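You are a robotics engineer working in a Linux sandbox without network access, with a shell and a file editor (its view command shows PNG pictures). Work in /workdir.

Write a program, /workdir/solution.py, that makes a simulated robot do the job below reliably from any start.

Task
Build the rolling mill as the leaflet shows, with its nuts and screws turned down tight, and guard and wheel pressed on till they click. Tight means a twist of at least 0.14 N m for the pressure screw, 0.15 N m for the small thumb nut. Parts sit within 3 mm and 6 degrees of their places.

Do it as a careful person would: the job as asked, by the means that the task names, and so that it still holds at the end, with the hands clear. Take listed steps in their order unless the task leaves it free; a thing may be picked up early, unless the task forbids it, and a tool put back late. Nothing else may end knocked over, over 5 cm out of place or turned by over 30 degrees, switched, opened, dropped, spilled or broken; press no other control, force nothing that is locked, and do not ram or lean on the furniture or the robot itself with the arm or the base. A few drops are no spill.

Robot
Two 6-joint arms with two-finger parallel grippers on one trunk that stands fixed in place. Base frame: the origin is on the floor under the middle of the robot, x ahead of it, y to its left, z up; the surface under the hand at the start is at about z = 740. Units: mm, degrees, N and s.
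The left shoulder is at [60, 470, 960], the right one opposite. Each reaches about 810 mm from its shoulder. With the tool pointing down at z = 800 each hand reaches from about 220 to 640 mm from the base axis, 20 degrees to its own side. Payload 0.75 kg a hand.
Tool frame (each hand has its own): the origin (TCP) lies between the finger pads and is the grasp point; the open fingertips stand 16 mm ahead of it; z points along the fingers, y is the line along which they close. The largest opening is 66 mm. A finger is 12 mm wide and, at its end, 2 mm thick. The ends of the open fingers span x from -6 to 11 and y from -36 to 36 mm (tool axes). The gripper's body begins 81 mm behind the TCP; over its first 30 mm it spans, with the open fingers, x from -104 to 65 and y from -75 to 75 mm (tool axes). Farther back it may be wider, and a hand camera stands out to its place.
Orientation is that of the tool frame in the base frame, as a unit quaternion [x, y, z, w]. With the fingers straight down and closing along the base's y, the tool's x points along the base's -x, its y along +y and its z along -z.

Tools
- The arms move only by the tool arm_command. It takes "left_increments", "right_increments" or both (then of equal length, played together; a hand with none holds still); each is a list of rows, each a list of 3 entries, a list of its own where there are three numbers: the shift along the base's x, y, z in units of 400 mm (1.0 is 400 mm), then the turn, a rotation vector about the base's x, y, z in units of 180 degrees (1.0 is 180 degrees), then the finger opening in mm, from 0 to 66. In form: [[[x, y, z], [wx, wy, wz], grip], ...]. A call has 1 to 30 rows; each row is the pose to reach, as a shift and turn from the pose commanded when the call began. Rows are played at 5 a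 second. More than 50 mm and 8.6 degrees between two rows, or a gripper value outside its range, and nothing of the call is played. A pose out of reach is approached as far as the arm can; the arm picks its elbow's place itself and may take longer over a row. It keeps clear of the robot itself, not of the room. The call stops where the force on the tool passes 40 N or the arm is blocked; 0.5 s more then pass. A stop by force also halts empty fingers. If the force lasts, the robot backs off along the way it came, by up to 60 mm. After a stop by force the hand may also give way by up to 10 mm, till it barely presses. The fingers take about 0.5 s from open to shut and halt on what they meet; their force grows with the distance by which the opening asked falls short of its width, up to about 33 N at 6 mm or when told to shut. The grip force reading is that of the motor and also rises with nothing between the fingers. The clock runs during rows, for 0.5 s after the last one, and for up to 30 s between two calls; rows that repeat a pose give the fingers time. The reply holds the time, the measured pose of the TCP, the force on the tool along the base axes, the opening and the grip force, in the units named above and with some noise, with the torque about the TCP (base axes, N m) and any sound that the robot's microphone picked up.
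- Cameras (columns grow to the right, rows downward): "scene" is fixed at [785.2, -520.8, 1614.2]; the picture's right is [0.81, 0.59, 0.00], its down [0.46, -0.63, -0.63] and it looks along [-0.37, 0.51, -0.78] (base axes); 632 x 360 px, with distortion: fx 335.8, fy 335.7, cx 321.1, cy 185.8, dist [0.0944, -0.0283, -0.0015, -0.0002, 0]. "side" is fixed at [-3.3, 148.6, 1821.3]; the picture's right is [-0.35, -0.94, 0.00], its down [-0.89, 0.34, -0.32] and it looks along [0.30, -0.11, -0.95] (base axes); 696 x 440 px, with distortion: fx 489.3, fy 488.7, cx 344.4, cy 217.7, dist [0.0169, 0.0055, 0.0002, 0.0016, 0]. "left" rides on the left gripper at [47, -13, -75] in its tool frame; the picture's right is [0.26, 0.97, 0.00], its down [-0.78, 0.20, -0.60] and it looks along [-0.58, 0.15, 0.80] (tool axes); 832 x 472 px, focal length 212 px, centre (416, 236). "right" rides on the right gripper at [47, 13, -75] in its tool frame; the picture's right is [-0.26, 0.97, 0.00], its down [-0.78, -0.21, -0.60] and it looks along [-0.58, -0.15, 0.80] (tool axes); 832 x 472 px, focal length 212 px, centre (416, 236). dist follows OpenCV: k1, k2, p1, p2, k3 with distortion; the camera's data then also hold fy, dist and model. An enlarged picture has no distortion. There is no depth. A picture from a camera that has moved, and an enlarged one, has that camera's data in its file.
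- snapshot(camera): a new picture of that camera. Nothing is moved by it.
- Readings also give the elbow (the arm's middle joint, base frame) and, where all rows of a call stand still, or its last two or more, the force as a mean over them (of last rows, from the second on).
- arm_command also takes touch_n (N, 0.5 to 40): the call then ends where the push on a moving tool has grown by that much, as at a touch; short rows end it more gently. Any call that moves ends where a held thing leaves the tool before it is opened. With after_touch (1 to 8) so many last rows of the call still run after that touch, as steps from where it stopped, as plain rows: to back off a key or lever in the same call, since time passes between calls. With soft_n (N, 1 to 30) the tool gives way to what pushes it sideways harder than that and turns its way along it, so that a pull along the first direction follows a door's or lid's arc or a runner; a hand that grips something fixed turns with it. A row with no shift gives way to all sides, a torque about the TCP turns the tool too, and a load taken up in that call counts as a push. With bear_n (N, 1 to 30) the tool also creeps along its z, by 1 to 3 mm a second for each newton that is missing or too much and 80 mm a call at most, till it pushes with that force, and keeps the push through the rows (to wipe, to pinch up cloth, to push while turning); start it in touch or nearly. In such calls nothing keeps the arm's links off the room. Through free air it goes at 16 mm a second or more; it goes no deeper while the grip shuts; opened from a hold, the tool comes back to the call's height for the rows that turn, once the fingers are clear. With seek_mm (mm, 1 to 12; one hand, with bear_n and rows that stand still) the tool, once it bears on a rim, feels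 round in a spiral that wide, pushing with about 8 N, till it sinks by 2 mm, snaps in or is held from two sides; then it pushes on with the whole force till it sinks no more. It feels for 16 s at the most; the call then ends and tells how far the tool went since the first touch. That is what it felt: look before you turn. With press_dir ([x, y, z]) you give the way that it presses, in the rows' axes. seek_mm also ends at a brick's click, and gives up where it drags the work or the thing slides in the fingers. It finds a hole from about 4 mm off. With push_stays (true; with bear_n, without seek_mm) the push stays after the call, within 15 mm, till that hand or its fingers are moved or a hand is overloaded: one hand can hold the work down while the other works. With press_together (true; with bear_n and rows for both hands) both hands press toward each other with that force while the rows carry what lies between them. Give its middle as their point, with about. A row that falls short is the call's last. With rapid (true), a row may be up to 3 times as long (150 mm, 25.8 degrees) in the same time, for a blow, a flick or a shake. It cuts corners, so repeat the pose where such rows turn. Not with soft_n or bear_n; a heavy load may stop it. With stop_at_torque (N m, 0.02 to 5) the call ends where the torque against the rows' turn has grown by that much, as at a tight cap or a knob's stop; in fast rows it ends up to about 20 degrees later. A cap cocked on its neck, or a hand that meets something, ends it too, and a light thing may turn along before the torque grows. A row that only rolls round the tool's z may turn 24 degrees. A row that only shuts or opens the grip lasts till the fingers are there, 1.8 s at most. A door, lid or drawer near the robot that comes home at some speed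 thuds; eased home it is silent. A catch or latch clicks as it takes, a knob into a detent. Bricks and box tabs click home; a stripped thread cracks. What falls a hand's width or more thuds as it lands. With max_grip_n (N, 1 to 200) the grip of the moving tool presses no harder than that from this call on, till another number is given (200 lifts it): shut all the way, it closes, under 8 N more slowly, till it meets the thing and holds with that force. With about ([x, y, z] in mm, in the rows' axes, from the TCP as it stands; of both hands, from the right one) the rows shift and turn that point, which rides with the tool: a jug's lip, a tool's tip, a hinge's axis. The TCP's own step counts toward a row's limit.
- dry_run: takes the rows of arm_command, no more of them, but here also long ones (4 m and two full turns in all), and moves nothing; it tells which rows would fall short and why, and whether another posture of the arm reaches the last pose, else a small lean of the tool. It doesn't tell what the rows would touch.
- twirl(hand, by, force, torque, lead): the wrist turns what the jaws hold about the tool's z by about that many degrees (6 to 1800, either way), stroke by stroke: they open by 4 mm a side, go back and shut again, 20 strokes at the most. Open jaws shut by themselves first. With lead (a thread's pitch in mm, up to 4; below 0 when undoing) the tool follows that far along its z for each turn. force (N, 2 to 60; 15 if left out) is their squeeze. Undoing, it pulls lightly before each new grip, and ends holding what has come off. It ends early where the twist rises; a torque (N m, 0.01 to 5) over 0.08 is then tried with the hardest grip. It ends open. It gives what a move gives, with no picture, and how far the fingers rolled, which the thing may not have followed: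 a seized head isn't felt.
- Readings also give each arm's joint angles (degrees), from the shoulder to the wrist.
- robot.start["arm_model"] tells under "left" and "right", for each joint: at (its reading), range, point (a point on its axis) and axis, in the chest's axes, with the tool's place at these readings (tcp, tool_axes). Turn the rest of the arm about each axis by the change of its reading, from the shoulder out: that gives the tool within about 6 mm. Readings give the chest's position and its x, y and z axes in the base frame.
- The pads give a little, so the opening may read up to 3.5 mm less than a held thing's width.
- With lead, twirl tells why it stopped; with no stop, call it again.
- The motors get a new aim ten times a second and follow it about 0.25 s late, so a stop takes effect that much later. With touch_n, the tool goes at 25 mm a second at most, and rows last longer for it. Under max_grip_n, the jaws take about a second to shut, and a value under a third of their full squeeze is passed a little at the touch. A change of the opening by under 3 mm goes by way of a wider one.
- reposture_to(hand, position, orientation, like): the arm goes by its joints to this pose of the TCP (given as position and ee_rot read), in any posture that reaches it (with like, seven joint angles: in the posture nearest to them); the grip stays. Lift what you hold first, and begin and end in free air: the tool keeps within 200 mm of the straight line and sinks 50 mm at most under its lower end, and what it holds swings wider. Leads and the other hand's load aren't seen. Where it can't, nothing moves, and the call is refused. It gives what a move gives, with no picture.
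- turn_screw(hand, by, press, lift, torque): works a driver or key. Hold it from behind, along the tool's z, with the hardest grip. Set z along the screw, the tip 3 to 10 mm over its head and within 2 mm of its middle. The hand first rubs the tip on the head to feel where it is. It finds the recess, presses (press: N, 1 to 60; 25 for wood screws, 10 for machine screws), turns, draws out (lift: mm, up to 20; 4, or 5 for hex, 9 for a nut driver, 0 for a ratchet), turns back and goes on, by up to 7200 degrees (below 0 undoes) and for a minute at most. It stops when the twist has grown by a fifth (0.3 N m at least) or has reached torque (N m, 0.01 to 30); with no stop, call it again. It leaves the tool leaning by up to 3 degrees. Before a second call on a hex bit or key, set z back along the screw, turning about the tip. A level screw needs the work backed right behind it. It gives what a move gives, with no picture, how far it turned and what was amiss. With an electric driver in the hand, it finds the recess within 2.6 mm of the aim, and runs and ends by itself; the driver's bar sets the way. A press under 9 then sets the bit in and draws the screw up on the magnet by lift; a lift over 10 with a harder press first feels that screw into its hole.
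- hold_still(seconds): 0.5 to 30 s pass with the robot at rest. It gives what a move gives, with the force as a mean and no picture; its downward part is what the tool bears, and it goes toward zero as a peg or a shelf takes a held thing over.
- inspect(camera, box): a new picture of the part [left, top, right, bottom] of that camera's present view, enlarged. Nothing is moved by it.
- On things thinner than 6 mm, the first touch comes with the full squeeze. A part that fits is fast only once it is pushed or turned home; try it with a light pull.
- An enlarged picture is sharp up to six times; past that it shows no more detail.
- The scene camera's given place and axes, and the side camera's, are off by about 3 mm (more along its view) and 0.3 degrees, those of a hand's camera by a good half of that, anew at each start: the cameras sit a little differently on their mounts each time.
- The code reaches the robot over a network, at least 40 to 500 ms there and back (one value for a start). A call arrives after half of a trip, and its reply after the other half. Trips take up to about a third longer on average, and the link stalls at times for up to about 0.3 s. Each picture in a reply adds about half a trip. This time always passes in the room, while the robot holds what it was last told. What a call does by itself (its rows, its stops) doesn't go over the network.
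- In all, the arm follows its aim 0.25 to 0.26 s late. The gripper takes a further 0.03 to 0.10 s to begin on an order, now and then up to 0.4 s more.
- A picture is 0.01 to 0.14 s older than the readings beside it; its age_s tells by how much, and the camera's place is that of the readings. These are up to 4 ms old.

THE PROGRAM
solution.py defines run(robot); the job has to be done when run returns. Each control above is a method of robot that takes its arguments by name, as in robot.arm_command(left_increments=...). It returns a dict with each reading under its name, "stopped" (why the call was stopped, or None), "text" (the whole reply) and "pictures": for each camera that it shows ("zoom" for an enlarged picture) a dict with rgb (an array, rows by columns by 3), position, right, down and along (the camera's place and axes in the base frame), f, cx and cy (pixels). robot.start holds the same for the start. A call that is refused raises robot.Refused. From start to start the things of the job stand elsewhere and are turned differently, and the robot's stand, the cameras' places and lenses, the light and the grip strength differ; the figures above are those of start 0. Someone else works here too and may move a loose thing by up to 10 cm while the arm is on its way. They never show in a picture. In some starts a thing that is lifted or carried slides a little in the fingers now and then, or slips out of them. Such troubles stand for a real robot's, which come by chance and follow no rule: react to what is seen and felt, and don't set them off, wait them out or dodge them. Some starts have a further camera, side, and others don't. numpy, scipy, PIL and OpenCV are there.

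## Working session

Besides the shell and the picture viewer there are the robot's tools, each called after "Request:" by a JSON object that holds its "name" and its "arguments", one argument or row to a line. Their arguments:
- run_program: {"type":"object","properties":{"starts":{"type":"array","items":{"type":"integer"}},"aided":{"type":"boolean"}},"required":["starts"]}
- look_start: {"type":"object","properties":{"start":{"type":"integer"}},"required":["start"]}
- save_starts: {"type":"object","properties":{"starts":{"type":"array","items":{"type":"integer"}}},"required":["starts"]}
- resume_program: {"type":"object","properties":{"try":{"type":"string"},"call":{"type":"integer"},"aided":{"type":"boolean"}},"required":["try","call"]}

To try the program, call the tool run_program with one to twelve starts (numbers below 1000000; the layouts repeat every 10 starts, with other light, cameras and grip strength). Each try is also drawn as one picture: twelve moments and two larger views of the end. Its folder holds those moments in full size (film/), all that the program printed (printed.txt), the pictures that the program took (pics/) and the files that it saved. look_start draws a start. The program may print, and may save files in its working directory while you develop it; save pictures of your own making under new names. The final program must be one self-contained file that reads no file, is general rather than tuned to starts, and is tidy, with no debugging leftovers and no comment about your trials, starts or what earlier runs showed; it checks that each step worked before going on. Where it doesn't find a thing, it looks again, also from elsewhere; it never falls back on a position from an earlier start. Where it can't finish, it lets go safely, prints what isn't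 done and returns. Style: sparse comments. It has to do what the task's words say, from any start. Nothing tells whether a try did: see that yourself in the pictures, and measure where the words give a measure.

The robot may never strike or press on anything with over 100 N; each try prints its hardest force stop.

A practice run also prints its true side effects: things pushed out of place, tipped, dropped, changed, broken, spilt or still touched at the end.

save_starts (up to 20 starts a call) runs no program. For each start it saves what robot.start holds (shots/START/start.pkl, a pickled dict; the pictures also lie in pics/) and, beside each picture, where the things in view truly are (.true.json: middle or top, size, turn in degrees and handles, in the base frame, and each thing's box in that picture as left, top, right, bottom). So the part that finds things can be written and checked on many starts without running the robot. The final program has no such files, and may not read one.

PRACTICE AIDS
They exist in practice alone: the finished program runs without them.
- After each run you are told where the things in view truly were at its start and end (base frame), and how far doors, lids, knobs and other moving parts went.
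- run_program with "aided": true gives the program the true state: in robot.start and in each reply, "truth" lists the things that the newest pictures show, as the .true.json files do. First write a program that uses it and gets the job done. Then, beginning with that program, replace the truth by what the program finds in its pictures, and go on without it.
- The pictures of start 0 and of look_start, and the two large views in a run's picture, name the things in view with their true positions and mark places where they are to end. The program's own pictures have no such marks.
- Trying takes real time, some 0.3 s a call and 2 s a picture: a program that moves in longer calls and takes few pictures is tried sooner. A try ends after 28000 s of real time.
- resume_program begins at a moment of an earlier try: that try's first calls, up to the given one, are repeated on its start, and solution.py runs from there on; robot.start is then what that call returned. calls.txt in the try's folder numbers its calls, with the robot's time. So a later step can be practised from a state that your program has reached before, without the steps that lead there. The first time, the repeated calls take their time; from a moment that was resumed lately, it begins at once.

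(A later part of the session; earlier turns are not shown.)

```bash
cd /workdir; cat src/20_vision.py src/30_arm.py
```

```text
# ---------------------------------------------------------------- pictures

class View:
    """One picture of a hand camera, or a scaled part of it."""

    def __init__(self, picture, arm):
        self.rgb, self.f = picture['rgb'], picture['f']
        self.centre = np.array([picture['cx'], picture['cy']]) - 0.5
        self.arm, self.fingers = arm, finger_shape(round(arm.gap))
        self.joints = arm.ik(camera_pose(picture) @ inv(arm.given_mount))
        self.tool, self.pose = arm.true_poses(self.joints)
        self.levels = {}

    def local(self, points):
        return (points - self.pose[:3, 3]) @ self.pose[:3, :3]

    def project(self, points):
        local = self.local(points)
        return self.centre + self.f * local[..., :2] / np.maximum(local[..., 2:], 5)

    def scale(self, point):
        """Pixels per mm at that point."""
        return self.f / max(self.local(point)[2], 5)

    def ground(self, pixels, z):
        flat = (np.asarray(pixels, float) - self.centre) / self.f
        rays = flat @ self.pose[:3, :2].T + self.pose[:3, 2]
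        return self.pose[:3, 3] + rays * (z - self.pose[2, 3]) / np.minimum(rays[..., 2:], -1e-3)

    def within(self, pixels, border=3):
        return ((pixels > border) & (pixels < np.array(self.rgb.shape[1::-1]) - border - 1)).all(-1)

    def sees(self, points, others=()):
        seen = self.within(self.project(points))
        eye = self.pose[:3, 3]
        rays = unit(points - eye)
        for shape, T in [(self.fingers, self.tool), *others]:
            middle = apply(T, shape.centre) - eye
            near = seen & (norm(np.cross(rays, middle), axis=-1) < shape.radius)
            if near.any():
                seen[near] = ~shape.hides(apply(inv(T), points[near]), apply(inv(T), eye))
        return seen

    def edges(self, shape, T, others=()):
        """Visible edge points, their pixels and normals, and the share of edges not hidden."""
        points, along = shape.outline(apply(inv(T), self.pose[:3, 3]))
        points, along = apply(T, points), along @ T[:3, :3].T
        seen = self.sees(points, others)
        points, along = points[seen], along[seen]
        pixels = self.project(points)
        normals = unit(self.project(points + 0.1 * along) - pixels)[:, ::-1] * (1, -1)
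        return points, pixels, normals, seen.mean() if len(seen) else 0.0

    def silhouette(self, *things):
        canvas = np.zeros(self.rgb.shape[:2], 'u1')
        for shape, T in things:
            pixels = np.round(np.clip(self.project(apply(T, shape.corners)), -1e4, 1e4) * 8).astype('i4')
            for solid in np.split(pixels, np.cumsum([len(s) for s in shape.solids[:-1]])):
                cv2.fillConvexPoly(canvas, cv2.convexHull(solid), 1, shift=3)
        return canvas

    def aimed(self, point, scale, size):
        """A small view from the same place straight at the point, and a warp of pictures into it."""
        view = copy.copy(self)
        local = self.local(point)
        view.pose, view.f = self.pose @ swing(Z, local), scale * norm(local)
        view.centre, view.rgb = np.full(2, size // 2), np.zeros((size, size, 3), 'u1')
        rays = np.dstack([*(np.mgrid[:size, :size][::-1] - size // 2), np.full((size, size), view.f)])
        source = self.project(apply(view.pose, rays)).astype('f4')
        blur = 0.3 + 0.4 * self.scale(point) / scale
        return view, lambda image: cv2.remap(cv2.GaussianBlur(image.astype('f4'), (0, 0), blur),
                                             source, None, cv2.INTER_LINEAR)

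    def level(self, k):
        """The picture halved k times, and the contrast that its grain alone gives."""
        if k not in self.levels:
            if k:
                image = cv2.pyrDown(self.level(k - 1)[0])
            else:
                image = cv2.GaussianBlur(16 * np.sqrt(self.rgb.astype('f4') + 5), (0, 0), 0.8)
            grain = np.median(norm(image[::3, 2::3] - image[::3, :-2:3], axis=2))
            self.levels[k] = image, 1.5 * grain + 3
        return self.levels[k]

    def steps(self, pixels, normals, reach):
        """Offsets and weights of the strongest contrasts within reach along each normal."""
        k = int(np.clip(np.ceil(np.log2(reach / 10)), 0, 4))
        image, grain = self.level(k)
        count = max(3, int(np.ceil(reach / 2 ** k)))
        line = pixels[:, None] / 2 ** k + np.arange(-count - 2, count + 3)[:, None] * normals[:, None]
        profile = 0
        for aside in (-1.5, 0, 1.5):
            grid = (line + aside * (normals[:, None, ::-1] * (1, -1))).astype('f4')
            profile = profile + cv2.remap(image, grid, None, cv2.INTER_LINEAR,
                                          borderMode=cv2.BORDER_REPLICATE) / 3
        contrast = norm(profile[:, 2:] - profile[:, :-2], axis=2)
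        a, b, c = contrast[:, :-2], contrast[:, 1:-1], contrast[:, 2:]
        peaks = np.where((b > a) & (b >= c), b, 0)
        best = np.argsort(-peaks, 1)[:, :3]
        a, b, c, peaks = (np.take_along_axis(v, best, 1) for v in (a, b, c, peaks))
        offsets = best - count + np.clip(0.5 * (a - c) / (a - 2 * b + c - 1e-6), -0.5, 0.5)
        return offsets * 2 ** k, peaks ** 2 / (peaks ** 2 + grain ** 2)


def camera_pose(picture):
    T = shift(picture['position'])
    axes = np.transpose([picture['right'], picture['down'], picture['along']])
    T[:3, :3] = Rotation.from_matrix(axes).as_matrix()
    return T


class Fit:
    """A pose drawn to the edges in some views; the prior is a weight matrix on the step from it."""

    def __init__(self, shape, start, views, reach=3.0, others=(), prior=None):
        self.pose, self.score, self.seen = start, 0.0, 0.0
        self.weight = np.zeros((6, 6))
        prior = np.zeros((6, 6)) if prior is None else prior
        damping = np.diag([(shape.radius / 57) ** 2] * 3 + [1] * 3) * 0.02
        for reach in [*np.geomspace(max(reach, 1.0), 1.0, 2 + int(np.log2(max(reach, 1)))), 0.8]:
            rows = [self.measure(shape, view, reach, others) for view in views]
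            rows = [row for row in rows if row]
            if not rows:
                self.score = 0.0
                return
            slopes, offsets, strength, finest, seen = (np.concatenate(v) for v in zip(*rows))
            step, home = np.zeros(6), step_between(self.pose, start, shape.centre)
            for width in np.geomspace(reach / 2, reach / 5, 6):
                width = np.maximum(width, finest)[:, None]
                errors = (offsets - (slopes @ step)[:, None]) / width
                weights = strength * np.exp(-errors ** 2 / 2)
                weights /= (weights.sum(1, keepdims=True) + 0.2) * 12 * width ** 2
                self.weight = slopes.T @ (slopes * weights.sum(1, keepdims=True))
                step = np.linalg.solve(self.weight + prior + damping,
                                       slopes.T @ (weights * offsets).sum(1) + prior @ home)
            self.pose = nudged(self.pose, step, shape.centre)
        self.score = (strength * np.exp(-errors ** 2 / 6)).max(1).mean()
        self.seen = seen.mean()

    def measure(self, shape, view, reach, others):
        points, pixels, normals, seen = view.edges(shape, self.pose, others)
        if len(points) < 15:
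            return None
        middle = apply(self.pose, shape.centre)
        scale, local = view.scale(middle), view.local(points)
        offsets, strength = view.steps(pixels, normals, reach * scale)
        depth = local[:, 2:]
        push = np.c_[normals, -(normals * local[:, :2] / depth).sum(1)] @ view.pose[:3, :3].T
        slopes = np.c_[np.radians(np.cross(points - middle, push)), push]
        return slopes, offsets * depth / view.f, strength, np.full(len(points), 0.7 / scale), [seen]


def search(shape, view, mask, blob, attitudes, others=(), keep=3, floor=TABLE):
    """Fits of a shape to a blob of a mask, from those attitudes that cover and match it best."""
    seed = view.ground(np.argwhere(blob).mean(0)[::-1], floor + shape.centre[2])
    small, warp = view.aimed(seed, 28 / shape.radius, 130)
    votes = warp(np.where(view.silhouette((view.fingers, view.tool), *others), 0, 2 * mask - 1))
    slants, nudges = slant_maps(warp(view.level(0)[0])), np.mgrid[-3:4, -3:4].reshape(2, -1).T

    def slid(T, pixels):
        middle = apply(T, shape.centre)
        return shift(small.ground(small.project(middle) + pixels, middle[2]) - middle) @ T

    def cover(T):
        stamp = small.silhouette((shape, T))
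        x, y, w, h = cv2.boundingRect(stamp)
        if not w * h:
            return 0.0, T
        covers = cv2.matchTemplate(votes, stamp[y:y + h, x:x + w].astype('f4'), cv2.TM_CCORR)
        _, best, _, at = cv2.minMaxLoc(covers)
        return best, slid(T, np.subtract(at, (x, y)))

    def match(covered, T):
        _, pixels, normals, _ = small.edges(shape, T, others)
        if len(pixels) < 15:
            return 0.0, T
        at = np.clip(np.round(pixels).astype(int) + nudges[:, None], 0, 129)
        slant = np.round(np.arctan2(normals[:, 1], normals[:, 0]) * 8 / np.pi).astype(int) % 8
        matches = slants[slant, at[..., 1], at[..., 0]].mean(1)
        return matches.max() * covered, slid(T, nudges[matches.argmax()])

    def ranked(entries):
        return [T for _, T in sorted(entries, key=lambda entry: -entry[0])]

    poses = [resting(shape, attitude, seed, floor) for attitude in attitudes]
    poses = ranked(cover(slid(T, small.centre - small.project(apply(T, shape.centre)))) for T in poses)
    poses = ranked(match(*cover(T)) for T in poses[:14 * keep])
    return [Fit(shape, T, [view], shape.radius / 9, others) for T in poses[:keep]]


def resting(shape, attitude, spot, floor=TABLE):
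    about = attitude @ shift(-shape.centre)
    return shift(spot[0], spot[1], floor - apply(about, shape.corners)[:, 2].min()) @ about


def slant_maps(image):
    """For eight edge slants, how much each pixel lies on such an edge."""
    gx, gy = cv2.Sobel(image, -1, 1, 0) / 4, cv2.Sobel(image, -1, 0, 1) / 4
    maps = []
    for a in np.arange(8) * np.pi / 8:
        across = norm(gx * np.cos(a) + gy * np.sin(a), axis=2)
        contrast = np.maximum(across - norm(gy * np.cos(a) - gx * np.sin(a), axis=2), 0)
        maps.append(cv2.GaussianBlur((contrast / (contrast + 12)).astype('f4'), (0, 0), 0.7))
    return np.array(maps)


def blobs(mask, least):
    count, labels, stats, _ = cv2.connectedComponentsWithStats(mask.astype('u1'))
    order = sorted(range(1, count), key=lambda k: -stats[k, cv2.CC_STAT_AREA])
    return [labels == k for k in order if stats[k, cv2.CC_STAT_AREA] >= least]



# Log red over green and log green over blue, taken from the table's.
HUES = {'table': [(0, 0), (-0.03, 0.02)],
        'wood': [(0.3, 0.18), (0.34, 0.26), (0.39, 0.38), (0.45, 0.5), (0.2, 0.12), (0.22, 0.04)],
        'copper': [(0.47, 0.32), (0.56, 0.38), (0.66, 0.5), (0.8, 0.72)],
        'brass': [(0.11, 0.3), (0.22, 0.45), (0.33, 0.62), (0.45, 0.85), (0.4, 1.3)],
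        'red': [(0.6, 0.08), (0.8, 0.15), (1.2, 0.3)],
        'grey': [(0.08, -0.15), (0.12, -0.09)],
        'blue': [(-0.08, -0.3), (-0.25, -0.6)]}


def hue_table():
    cells = np.dstack(np.mgrid[-128:128, -128:128]) / 80
    return np.argmin([norm(cells[:, :, None] - hues, axis=3).min(2) for hues in HUES.values()], 0)


HUE_TABLE = hue_table()


def hues(view, blur):
    red, green, blue = np.moveaxis(np.log(cv2.GaussianBlur(view.rgb.astype('f4'), (0, 0), blur) + 6), -1, 0)
    return np.dstack([red - green, green - blue])


def colours(view):
    """A mask for each of the colours of HUES."""
    cells = (hues(view, 0.7 + view.f / 1500) - view.arm.table_hue) * 80 + 128.5
    labels = HUE_TABLE[tuple(np.moveaxis(np.clip(cells, 0, 255).astype(int), -1, 0))]
    return {name: (labels == k).astype('u1') for k, name in enumerate(HUES)}


def grown(mask, pixels):
    """Dilated by so many pixels, or eroded for a number below 0."""
    disc = cv2.getStructuringElement(cv2.MORPH_ELLIPSE, (2 * int(abs(pixels) + 0.5) + 1,) * 2)
    return (cv2.dilate if pixels > 0 else cv2.erode)(mask.astype('u1'), disc)

# ---------------------------------------------------------------- arms

UPPER, FORE, HAND = np.hypot(60, 300), 300.0, 200.0
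CRANK = np.degrees(np.arctan2(60, 300))
LOWEST = np.array([-100, -60, 22, -150, 14, -168])
HIGHEST = np.array([110, 66, 150, 150, 120, 168])
OPEN = 66


def stiction(q):
    """How far a soft joint's command must lie ahead of it before it moves."""
    return np.array([0.13, 0.85 + 0.47 * np.sin(np.radians(q[1] + CRANK)), 0.44, 0.12, 0.23, 0.17])


def sag(q):
    return np.array([0, 0.9 + 0.9 * np.sin(np.radians(q[1] + CRANK)), 0.35, 0, 0, 0])


def lead(q, slack):
    return slack * stiction(q) - sag(q)


class Arm:
    """Joint vectors are as read; poses are true ones, with the joints' offsets taken in."""

    def __init__(self, robot, name):
        self.robot, self.name = robot, name
        self.sign = 1 if name == 'right' else -1
        self.shoulder = np.array([60, -470 * self.sign, 960.0])
        self.errors = np.zeros(12)
        self.read(robot.start)
        self.given_mount = inv(self.fk(self.q)) @ camera_pose(robot.start['pictures'][name])
        self.grip = OPEN
        self.slack, self.trim = np.zeros(6), np.zeros(6)
        self.want, self.aim = self.q, self.q - (0, 0.45, 0.18, 0, 0.07, 0)

    def fk(self, q):
        q = np.moveaxis(np.asarray(q), -1, 0)
        s = self.sign
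        return (shift(self.shoulder) @ turn(Z, s * q[0]) @ turn(Y, q[1]) @ shift(60, 0, 300)
                @ turn(Y, q[2]) @ shift(0, 0, FORE) @ turn(Z, s * q[3]) @ turn(Y, q[4])
                @ turn(Z, s * q[5]) @ shift(0, 0, HAND))

    def wrist(self, T):
        return T[..., :3, 3] - HAND * T[..., :3, 2] - self.shoulder

    def ik(self, T):
        x, y, z = np.moveaxis(self.wrist(T), -1, 0)
        d = np.sqrt(x * x + y * y + z * z)
        bearing, lean = np.degrees([np.arctan2(y, x), np.arctan2(np.hypot(x, y), z)])
        upper, fore = (lean + s * np.degrees(np.arccos(np.clip((a * a + d * d - b * b) / (2 * a * d), -1, 1)))
                       for s, a, b in ((-1, UPPER, FORE), (1, FORE, UPPER)))
        M = turn(Y, -fore) @ turn(Z, -bearing) @ T
        roll, bend, spin = np.degrees([np.arctan2(M[..., 1, 2], M[..., 0, 2]),
                                       np.arccos(np.clip(M[..., 2, 2], -1, 1)),
                                       np.arctan2(M[..., 2, 1], -M[..., 2, 0])])
        s = self.sign
        return np.stack([s * bearing, upper - CRANK, fore - upper + CRANK, s * roll, bend, s * spin], -1)

    def joints(self, T):
        return self.ik(T) - self.errors[:6]

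    def strain(self, T):
        """What a pose costs: infinite out of reach, rising toward a stretched arm."""
        q = self.joints(T)
        stretch = np.maximum(norm(self.wrist(T), axis=-1) - 555, 0)
        cost = (stretch / 22) ** 2 + (np.maximum(35 - q[..., 4], 0) / 15) ** 2 + (q[..., 3] / 90) ** 2
        return np.where(((q > LOWEST) & (q < HIGHEST)).all(-1) & (stretch < 38), cost, np.inf)

    def true_poses(self, q, errors=None):
        """The tool's pose and the camera's."""
        errors = self.errors if errors is None else errors
        tool = self.fk(q + errors[:6])
        return tool, tool @ nudged(self.given_mount, errors[6:])

    @property
    def pose(self):
        return self.fk(self.q + self.errors[:6])

    @property
    def goal(self):
        return self.fk(self.want + self.errors[:6])

    def read(self, reply):
        T = shift(reply[self.name + '_position'])
        T[:3, :3] = Rotation.from_quat(reply[self.name + '_ee_rot']).as_matrix()
        self.q, self.gap = self.ik(T), reply[self.name + '_finger_gap']
        self.force, self.reply = np.array(reply[self.name + '_ft_force']), reply

    def send(self, aims, **options):
        for chunk in np.array_split(aims, -(-len(aims) // 21)):
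            steps = step_between(self.fk(self.aim), self.fk(chunk))
            rows = [[(s[3:] / 400).tolist(), (s[:3] / 180).tolist(), float(self.grip)] for s in steps]
            self.read(self.robot.arm_command(**{self.name + '_increments': rows}, **options))
            self.aim = chunk[-1]
            trace(self, 'play', len(chunk))  # DEV
            if self.reply['stopped']:
                self.aim, self.trim = self.q, np.zeros(6)
                self.want = self.q - lead(self.q, self.slack)
                return False
        return True

    def play(self, path, rest=0, **options):
        """Follows joint vectors, leading each joint by its stiction the way that it moves."""
        aims = [self.aim]
        for q in path:
            self.slack = np.clip(self.slack + (q - self.want) / 0.12, -1, 1)
            self.want = np.array(q)
            aim = self.want + self.trim + lead(q, self.slack)
            step = step_between(self.fk(aims[-1]), self.fk(aim))
            count = int(max(norm(step[:3]) / 8.2, norm(step[3:]) / 47)) + 1
            aims += list(np.linspace(aims[-1], aim, count + 1)[1:])
        return self.send(aims[1:] + aims[-1:] * rest, **options)

    def take_stock(self):
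        """In free air: learns from the joints' lag where their friction holds them."""
        lag = self.aim - self.q + sag(self.q) - self.trim
        self.slack = np.clip(lag / stiction(self.q), -1, 1)
        self.trim = self.trim + lag - self.slack * stiction(self.q)
        self.want = self.q

    def inch(self, change, pace=1.5, rest=1):
        """Moves some joints a little, smoothly, while friction keeps the others where they are."""
        self.take_stock()
        way = np.sign(change) * (np.abs(change) > 0.02)
        self.slack = np.where(way, way * np.maximum(way * self.slack, 0.8), 0.5 * self.slack)
        self.want = self.q + change
        aim = self.want + self.trim + lead(self.q, self.slack)
        ready = aim - change
        count = int(np.abs(change * (9, 9, 6, 3.5, 3.5, 1)).max() / pace) + 1
        takeup = int(np.abs(ready - self.aim).max() / 0.7) + 1
        self.send([*np.linspace(self.aim, ready, takeup + 1)[1:],
                   *np.linspace(ready, aim, count + 1)[1:], *[aim] * rest])

    def slopes(self, pivot):
        """How the pose, about a point of the tool, changes with each joint."""
        return step_between(self.pose, self.fk(self.q + self.errors[:6] + np.eye(6) * 0.1), pivot).T * 10

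    def straight(self, A, B, pace=20.0):
        step = step_between(A, B)
        return self.joints(blend(A, B, int(max(norm(step[:3]) / 6, norm(step[3:]) / pace)) + 1))

    def line(self, T, pace=20.0, rest=0, **options):
        return self.play(self.straight(self.goal, T, pace), rest, **options)

    def sweep(self, A, B):
        """Joint vectors from A to B, with a soft start and end."""
        path = np.linspace(self.joints(A), self.joints(B), 41)
        steps = step_between(self.fk(path[:-1]), self.fk(path[1:]))
        rows = np.maximum(norm(steps[:, :3], axis=1) / 7.2, norm(steps[:, 3:], axis=1) / 38)
        rows = np.r_[0, np.cumsum(rows)]
        speeds = np.minimum(0.35 + 0.35 * np.arange(int(rows[-1]) + 3), 1)
        at = np.cumsum(np.minimum(speeds, speeds[::-1]))
        return np.transpose([np.interp(at / at[-1] * rows[-1], rows, q) for q in path.T])

    def raised(self, T, z):
        """T lifted to z, and drawn toward the shoulder as far as the reach demands."""
        T = shift(0, 0, max(z - T[2, 3], 0)) @ T
        wrist = self.wrist(T)
        room = np.sqrt(max(max(585, min(norm(wrist), 590)) ** 2 - wrist[2] ** 2, 0))
        return shift(*unit(wrist[:2]) * min(room - norm(wrist[:2]), 0), 0) @ T

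    def settle(self, T=None, tolerance=0.6, pivot=(0, 0, 0), tries=5):
        """Corrects, in free air, what the soft joints fall short of T."""
        if T is not None:
            self.line(T, rest=2)
        for _ in range(tries):
            miss = step_between(self.pose, self.goal, pivot)
            if norm(miss[3:] * (1, 1, 0.4)) < tolerance and norm(miss[:3]) < 0.5 + tolerance / 2:
                return True
            target, short = self.want, self.want - self.q
            self.trim = self.trim + short
            self.want = np.where(np.abs(short) > 0.04, self.q, target)
            self.play([target], rest=2)
        return False

    def jaws(self, opening):
        self.grip = float(np.clip(opening, 0, OPEN))
        self.play([self.want])

    def snapshot(self):
        return View(self.robot.snapshot(camera=self.name)['pictures'][self.name], self)

    def zoom(self, pixels):
        """An enlarged picture of what the given pixels of the whole view span."""
        low, high = np.clip(pixels.min(0), 0, (832, 472)), np.clip(pixels.max(0), 0, (832, 472))
        size = np.array([832, 472]) * np.clip(((high - low) / (832, 472)).max(), 1 / 6, 0.9)
        corner = np.clip((low + high - size) / 2, 0, (832, 472) - size)
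        box = [int(v) for v in (*corner, *(corner + size))]
        return View(self.robot.inspect(camera=self.name, box=box)['pictures']['zoom'], self)

    def pixels(self, points):
        local = apply(inv(self.true_poses(self.q)[1]), points)
        return np.array([416, 236]) + 212 * local[:, :2] / np.maximum(local[:, 2:], 5)

    def close_up(self, shape, T, margin=4.0):
        corners = apply(T, shape.corners)
        pixels = self.pixels(corners)
        slack = margin * 212 / norm(corners.mean(0) - self.true_poses(self.q)[1][:3, 3]) + 2
        return self.zoom(np.r_[pixels - slack, pixels + slack])

    def viewpoints(self, point, distance):
        """Tool poses that have the point in the open part of the camera's view."""
        attitudes = (turn(Z, np.arange(0, 360, 20))[:, None, None] @ turn(Y, [1, 12, 24, 36, 48])[:, None]
                     @ DOWN @ turn(Z, np.arange(0, 360, 30))).reshape(-1, 4, 4)
        return shift(point) @ attitudes @ shift(-self.given_mount[:3, 3] - distance * unit((-0.08, 0, 1)))
```

```bash
cd /workdir; cat src/35_terrain.py src/40_scene.py src/dev.py mains/m4.py tools/off.py build.py
```

```text
# ---------------------------------------------------------------- room to move

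class Terrain:
    """The height of whatever stands on the table, a cell to the mm."""
    CORNER, SIZE = np.array([100, -800]), np.array([850, 1600])

    def __init__(self, solids):
        self.maps = {0: np.full(self.SIZE, TABLE, 'f4')}
        for solid in sorted(solids, key=lambda s: s[:, 2].max()):
            cells = np.round((solid[:, :2] - self.CORNER)[:, ::-1] * 8).astype('i4')
            cv2.fillConvexPoly(self.maps[0], cv2.convexHull(cells), float(solid[:, 2].max()), shift=3)

    def height(self, points, margin):
        if margin not in self.maps:
            disc = cv2.getStructuringElement(cv2.MORPH_ELLIPSE if margin < 8 else cv2.MORPH_RECT,
                                             (2 * margin + 1,) * 2)
            self.maps[margin] = cv2.dilate(self.maps[0], disc)
        cells = np.clip(points[..., :2] - self.CORNER + 0.5, 0, self.SIZE - 1).astype('i4')
        return self.maps[margin][cells[..., 0], cells[..., 1]]

    def room(self, poses, points, margin):
        """How far the points, carried by each pose, stay above all that is within margin of them."""
        points = apply(poses, points)
        return (points[..., 2] - self.height(points, margin)).min(-1)


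def solids_of(shape, T):
    return [apply(T, solid) for solid in shape.solids]


# ---------------------------------------------------------------- the scene

class Scene:
    """Where things are, and how the arms truly stand."""

    def __init__(self, robot):
        self.robot = robot
        self.arms = [Arm(robot, 'left'), Arm(robot, 'right')]
        self.frames, self.sightings = [], []
        self.parts, self.fixed = [], []
        self.unseen = [grid((200, 950), 800, (TABLE, TABLE + 145), 2000),
                       grid((660, 950), (-250, 400), (TABLE, TABLE + 260), 2000)]
        self.busy = None

    @property
    def frame(self):
        return self.frames[-1]

    def things(self, but=()):
        things = [(FRAME, self.frame)] if self.frames and FRAME not in but else []
        return things + self.fixed + [(part.kind.shape, part.pose) for part in self.parts
                                      if part.pose is not None and part not in but]

    def terrain(self, but=()):
        return Terrain(self.unseen + [s for thing in self.things(but) for s in solids_of(*thing)])

    def travel(self, arm, T, load=(), terrain=None, rest=1):
        """Rises, crosses at the lowest height that is clear, and comes down to T."""
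        terrain = terrain or self.terrain()
        if self.busy is not arm:
            self.park(self.busy)
            self.busy = arm
        points = np.r_[hand_points(max(arm.grip, arm.gap)), np.reshape(load, (-1, 3))]
        for z in np.arange(min(arm.goal[2, 3], T[2, 3]), TABLE + 360, 12):
            A, B = arm.raised(arm.goal, z), arm.raised(T, z)
            across = np.linspace(arm.joints(A), arm.joints(B), 30) + arm.errors[:6]
            if terrain.room(arm.fk(across), points, 14).min() > 16:
                break
        path = [arm.straight(arm.goal, A, 25), arm.sweep(A, B), arm.straight(B, T, 25)]
        if not arm.play(np.concatenate(path), rest):
            raise Trouble(f'the {arm.name} arm met something on its way')

    def park(self, arm):
        if arm:
            self.busy = arm
            self.travel(arm, shift(250, -500 * arm.sign, TABLE + 250) @ DOWN, rest=0)
            self.busy = None

    def look(self, arm, point, distance, wrist=None, unlike=None):
        """Brings the point into view, with the least motion or with the wrist's joints as given."""
        terrain, poses = self.terrain(), arm.viewpoints(point, distance)
        joints = arm.joints(poses)
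        cost = arm.strain(poses) + norm(joints - arm.want, axis=1) / 30
        if wrist is not None:
            cost += norm(joints[:, (3, 5)] - wrist, axis=1) / 8
        if unlike is not None:
            cost += np.maximum(35 - angle(poses[:, :3, 2], unlike), 0) / 3
        for k in np.argsort(cost)[:300]:
            if cost[k] < np.inf and terrain.room(poses[k], hand_points(OPEN), 14) > 20:
                self.travel(arm, poses[k], terrain=terrain, rest=3)
                return True
        return False

    def note(self, view, fit):
        """Adds a sighting of the frame and fits the arms' errors and the frame's place to all."""
        to_camera = np.kron(np.eye(2), view.pose[:3, :3].T)
        spread = np.linalg.inv(to_camera @ fit.weight @ to_camera.T + 1e-4 * np.eye(6))
        weight = np.linalg.cholesky(np.linalg.inv(spread + np.diag([0.05] * 3 + [0.2] * 3) ** 2)).T
        self.sightings.append((self.arms.index(view.arm), len(self.frames) - 1, view.joints,
                               inv(view.pose) @ fit.pose, weight))
        self.adjust()
        log('note', view.arm.name, fit.score, fit.seen, 'miss', self.miss, 'err', view.arm.errors, 'frame', self.frame[:2, 3], heading(self.frame))  # DEV

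    def adjust(self):
        which, stand, joints, seen, weights = map(np.array, zip(*self.sightings))
        likely = np.tile([1.5, 0.4, 0.6, 3, 1.5, 2.5] + [0.2] * 3 + [1.5] * 3, 2)

        def frames(x):
            return shift(np.c_[x[24::3], x[25::3], np.full(len(self.frames), TABLE)]) @ turn(Z, x[26::3])

        def misses(x):
            cameras = np.zeros((len(which), 4, 4))
            for k, arm in enumerate(self.arms):
                cameras[which == k] = arm.true_poses(joints[which == k], x[12 * k:12 * k + 12])[1]
            steps = step_between(inv(cameras) @ frames(x)[stand], seen, FRAME.centre)
            weighed = (weights @ steps[..., None])[..., 0]
            weighed /= np.sqrt(1 + (weighed ** 2).mean(1, keepdims=True) / 4) ** 0.75
            return np.r_[weighed.ravel(), x[:24] / likely, (x - start)[24:] / 1000]

        start = np.concatenate([arm.errors for arm in self.arms]
                               + [(T[0, 3], T[1, 3], heading(T)) for T in self.frames])
        x = least_squares(misses, start, max_nfev=12).x
        self.arms[0].errors, self.arms[1].errors, self.frames = x[:12], x[12:24], list(frames(x))
        self.miss = misses(x)[:6 * len(which)].reshape(-1, 6).std(1).round(1)[-12:]  # DEV

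    def find_frame(self, arm, spots):
        """Looks for the frame round each spot in turn, knowing nothing of how it stands."""
        for spot in spots:
            if not self.look(arm, np.r_[spot, TABLE + 50], 380):
                continue
            view = arm.snapshot()
            for blob in blobs(blue(view), 900)[:2]:
                middle = view.ground(np.argwhere(blob).mean(0)[::-1], TABLE + 35)
                if not 250 < middle[0] < 750 or abs(middle[1]) > 350 or not self.look(arm, middle, 370):
                    continue
                view = arm.zoom(arm.pixels(middle + grid(100, 100, (-35, 100), 300)))
                mask = blue(view)
                fits = [fit for blob in blobs(mask, 3000)[:1] for fit in
                        search(FRAME, view, mask, blob, turn(Z, np.arange(0, 360, 5)), keep=3)]
                fits += [Fit(FRAME, fit.pose @ turn(Z, 180), [view], 8) for fit in fits]
                log('find', [round(float(f.score), 2) for f in fits])  # DEV
                best = max(fits, key=lambda fit: fit.score, default=None)
                if best and best.score > 0.4:
                    if not self.frames or arm.errors.any():
                        self.frames.append(best.pose)
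                    self.note(view, best)
                    return
                break
        raise Trouble('the frame was not found')

    def calibrate(self, arm):
        for distance, wrist in ((300, (-40, 80)), (220, (35, 130)), (280, (40, -20)),
                                (200, (-30, -90)), (330, (0, -130))):
            if self.look(arm, apply(self.frame, (0, 0, 55)), distance, wrist):
                view = arm.close_up(FRAME, self.frame, 10)
                fit = Fit(FRAME, self.frame, [view], 8)
                if fit.score > 0.35:
                    self.note(view, fit)


def blue(view):
    red, green, blue = np.moveaxis(np.log(cv2.GaussianBlur(view.rgb, (0, 0), 1.0) + 6.0), -1, 0)
    return ((blue - red > 0.3) & (blue - green > 0.12)).astype('f4')

import pickle, time
np.set_printoptions(linewidth=200, suppress=True, precision=2)
_LOG, TRACE = [], []
def log(*a):
    if not _LOG: _LOG.append(open('log.txt', 'w'))
    print(*[f'{x:.2f}' if isinstance(x, (float, np.floating)) else re.sub(r'\s+', ' ', str(x)) for x in a], file=_LOG[0], flush=True)
def trace(arm, what, n):
    TRACE.append((arm.name, arm.reply['clock'], n, arm.q.copy(), arm.aim.copy(), arm.want.copy(), arm.slack.copy(), arm.force, arm.gap))
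    if arm.reply['stopped']: log('STOP', arm.name, arm.reply['clock'], arm.reply['stopped'], arm.force)
def keep(name, thing):
    pickle.dump(thing, open(name + '.pkl', 'wb'))



def run(robot):
    sc=Scene(robot)
    for arm in sc.arms: sc.park(arm)
    spots=[(480,30),(400,30),(580,30)]
    for arm in sc.arms:
        sc.find_frame(arm,spots); sc.calibrate(arm); spots=[sc.frame[:2,3]]+spots
    for arm in sc.arms[::-1]:
        for x,pitch in((420,0),(300,0),(490,14),(500,32)):
            sc.travel(arm,shift(x,-270*arm.sign,995)@turn(Y,-pitch)@DOWN,rest=2); v=arm.snapshot()
            W=v.ground(np.dstack(np.mgrid[:472,:832][::-1]),TABLE+8)
            clear=grown(v.silhouette((v.fingers,v.tool)),4)==0
            if x==420:
                h=hues(v,1)[clear&(abs(W[...,0]-480)<140)&(abs(W[...,1])<560)]; arm.table_hue=np.median(h[(h[:,0]<0.03)&(h[:,1]>-.12)],0)
            m=colours(v); ok=clear&(W[...,0]>230)&(W[...,0]<800)&(abs(W[...,1]+270*arm.sign)<450)
            done=np.zeros((472,832),bool)
            for c in('red','copper','brass','grey'):
                for b in blobs(m[c]*ok,12):
                    px=np.argwhere(b)[:,::-1]; s=v.scale(v.ground(px.mean(0),TABLE+10)); area=len(px)/s/s
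                    if not 90<area<12000 or done[b].all() or not grown(b,-1).any(): continue
                    z=arm.zoom(np.r_[px-14*s,px+14*s]); a=v.project(z.ground(np.array([[40,40],[790,430]]),TABLE)).astype(int); done[a[0,1]:a[1,1],a[0,0]:a[1,0]]=True
    keep('cal',dict(errors=[a.errors for a in sc.arms],mount=[a.given_mount for a in sc.arms],frame=sc.frame,sight=sc.sightings,trace=TRACE,hue=[a.table_hue for a in sc.arms]))
"""offline access to a run's pictures with its calibration"""
import os,sys,pickle,glob,json,types
os.chdir('/workdir/tools')
from S import *
import S
from mont import mont
S.log=lambda *a:None
def rundirs(run): return sorted(glob.glob(f'/workdir/runs/{int(run):03d}_start*'),key=lambda d:int(d.split('start')[-1]))
def picture(f):
    p=json.load(open(f[:-4]+'.json')); p['rgb']=cv2.imread(f)[:,:,::-1].copy(); return p
def arms_of(d):
    c=pickle.load(open(d+'/cal.pkl','rb')); rb=types.SimpleNamespace(start=pickle.load(open('/workdir/shots/0/start.pkl','rb')))
    sc=Scene(rb)
    for a,e,m in zip(sc.arms,c['errors'],c['mount']): a.errors=e; a.given_mount=m; a.gap=66
    sc.frames=[c['frame']]; return sc,c
def overlay(view,things,gamma=.8,others=(),k=1):
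    im=((view.rgb[:,:,::-1]/255.)**gamma*255).astype('u1').copy(); im=cv2.resize(im,None,fx=k,fy=k,interpolation=cv2.INTER_CUBIC)
    for sh,T in things:
        for x,y in (view.edges(sh,T,[o for o in others if o[1] is not T])[1]+.5)*k-.5: cv2.circle(im,(int(x*16),int(y*16)),13,(0,255,0),-1,cv2.LINE_AA,4)
    return im
def truth(n):
    o={}
    for f in glob.glob(f'/workdir/shots/{n%10}/pics/*.true.json'):
        j=json.load(open(f)); j=j['things'] if isinstance(j,dict) and 'things' in j else j
        for t in j: o[(t['name'],tuple(t['centre']))]=t
    return list(o.values())
def view_of(run,n,arm):
    return View(picture(glob.glob(f'{rundirs(run)[0]}/pics/{n:03d}_*.png')[0]),arm)
def tri(*obs):
    A=np.zeros((3,3)); b=np.zeros(3)
    for v,uv in obs:
        d=unit(v.ground(uv,0)-v.pose[:3,3]); M=np.eye(3)-np.outer(d,d); A+=M; b+=M@v.pose[:3,3]
    return np.linalg.solve(A,b)
"""build.py [main.py] -> solution.py with dev logging; build.py final -> tidy file"""
import sys,glob,re
final=sys.argv[1:]==['final']; fs=sorted(glob.glob('/workdir/src/[0-9]*.py'))
if not final: fs=fs[:1]+['/workdir/src/dev.py']+fs[1:]+sys.argv[1:]
t=''.join(open(f).read() for f in fs)
if final: t=''.join(l for l in t.splitlines(True) if not l.rstrip().endswith('# DEV'))
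t=re.sub(r'\n{4,}','\n\n\n',t).rstrip()+'\n'
compile(t,'s','exec'); open('/workdir/solution.py','w').write(t); open('/workdir/tools/S.py','w').write(t); print(len(t.splitlines()),'lines')
```

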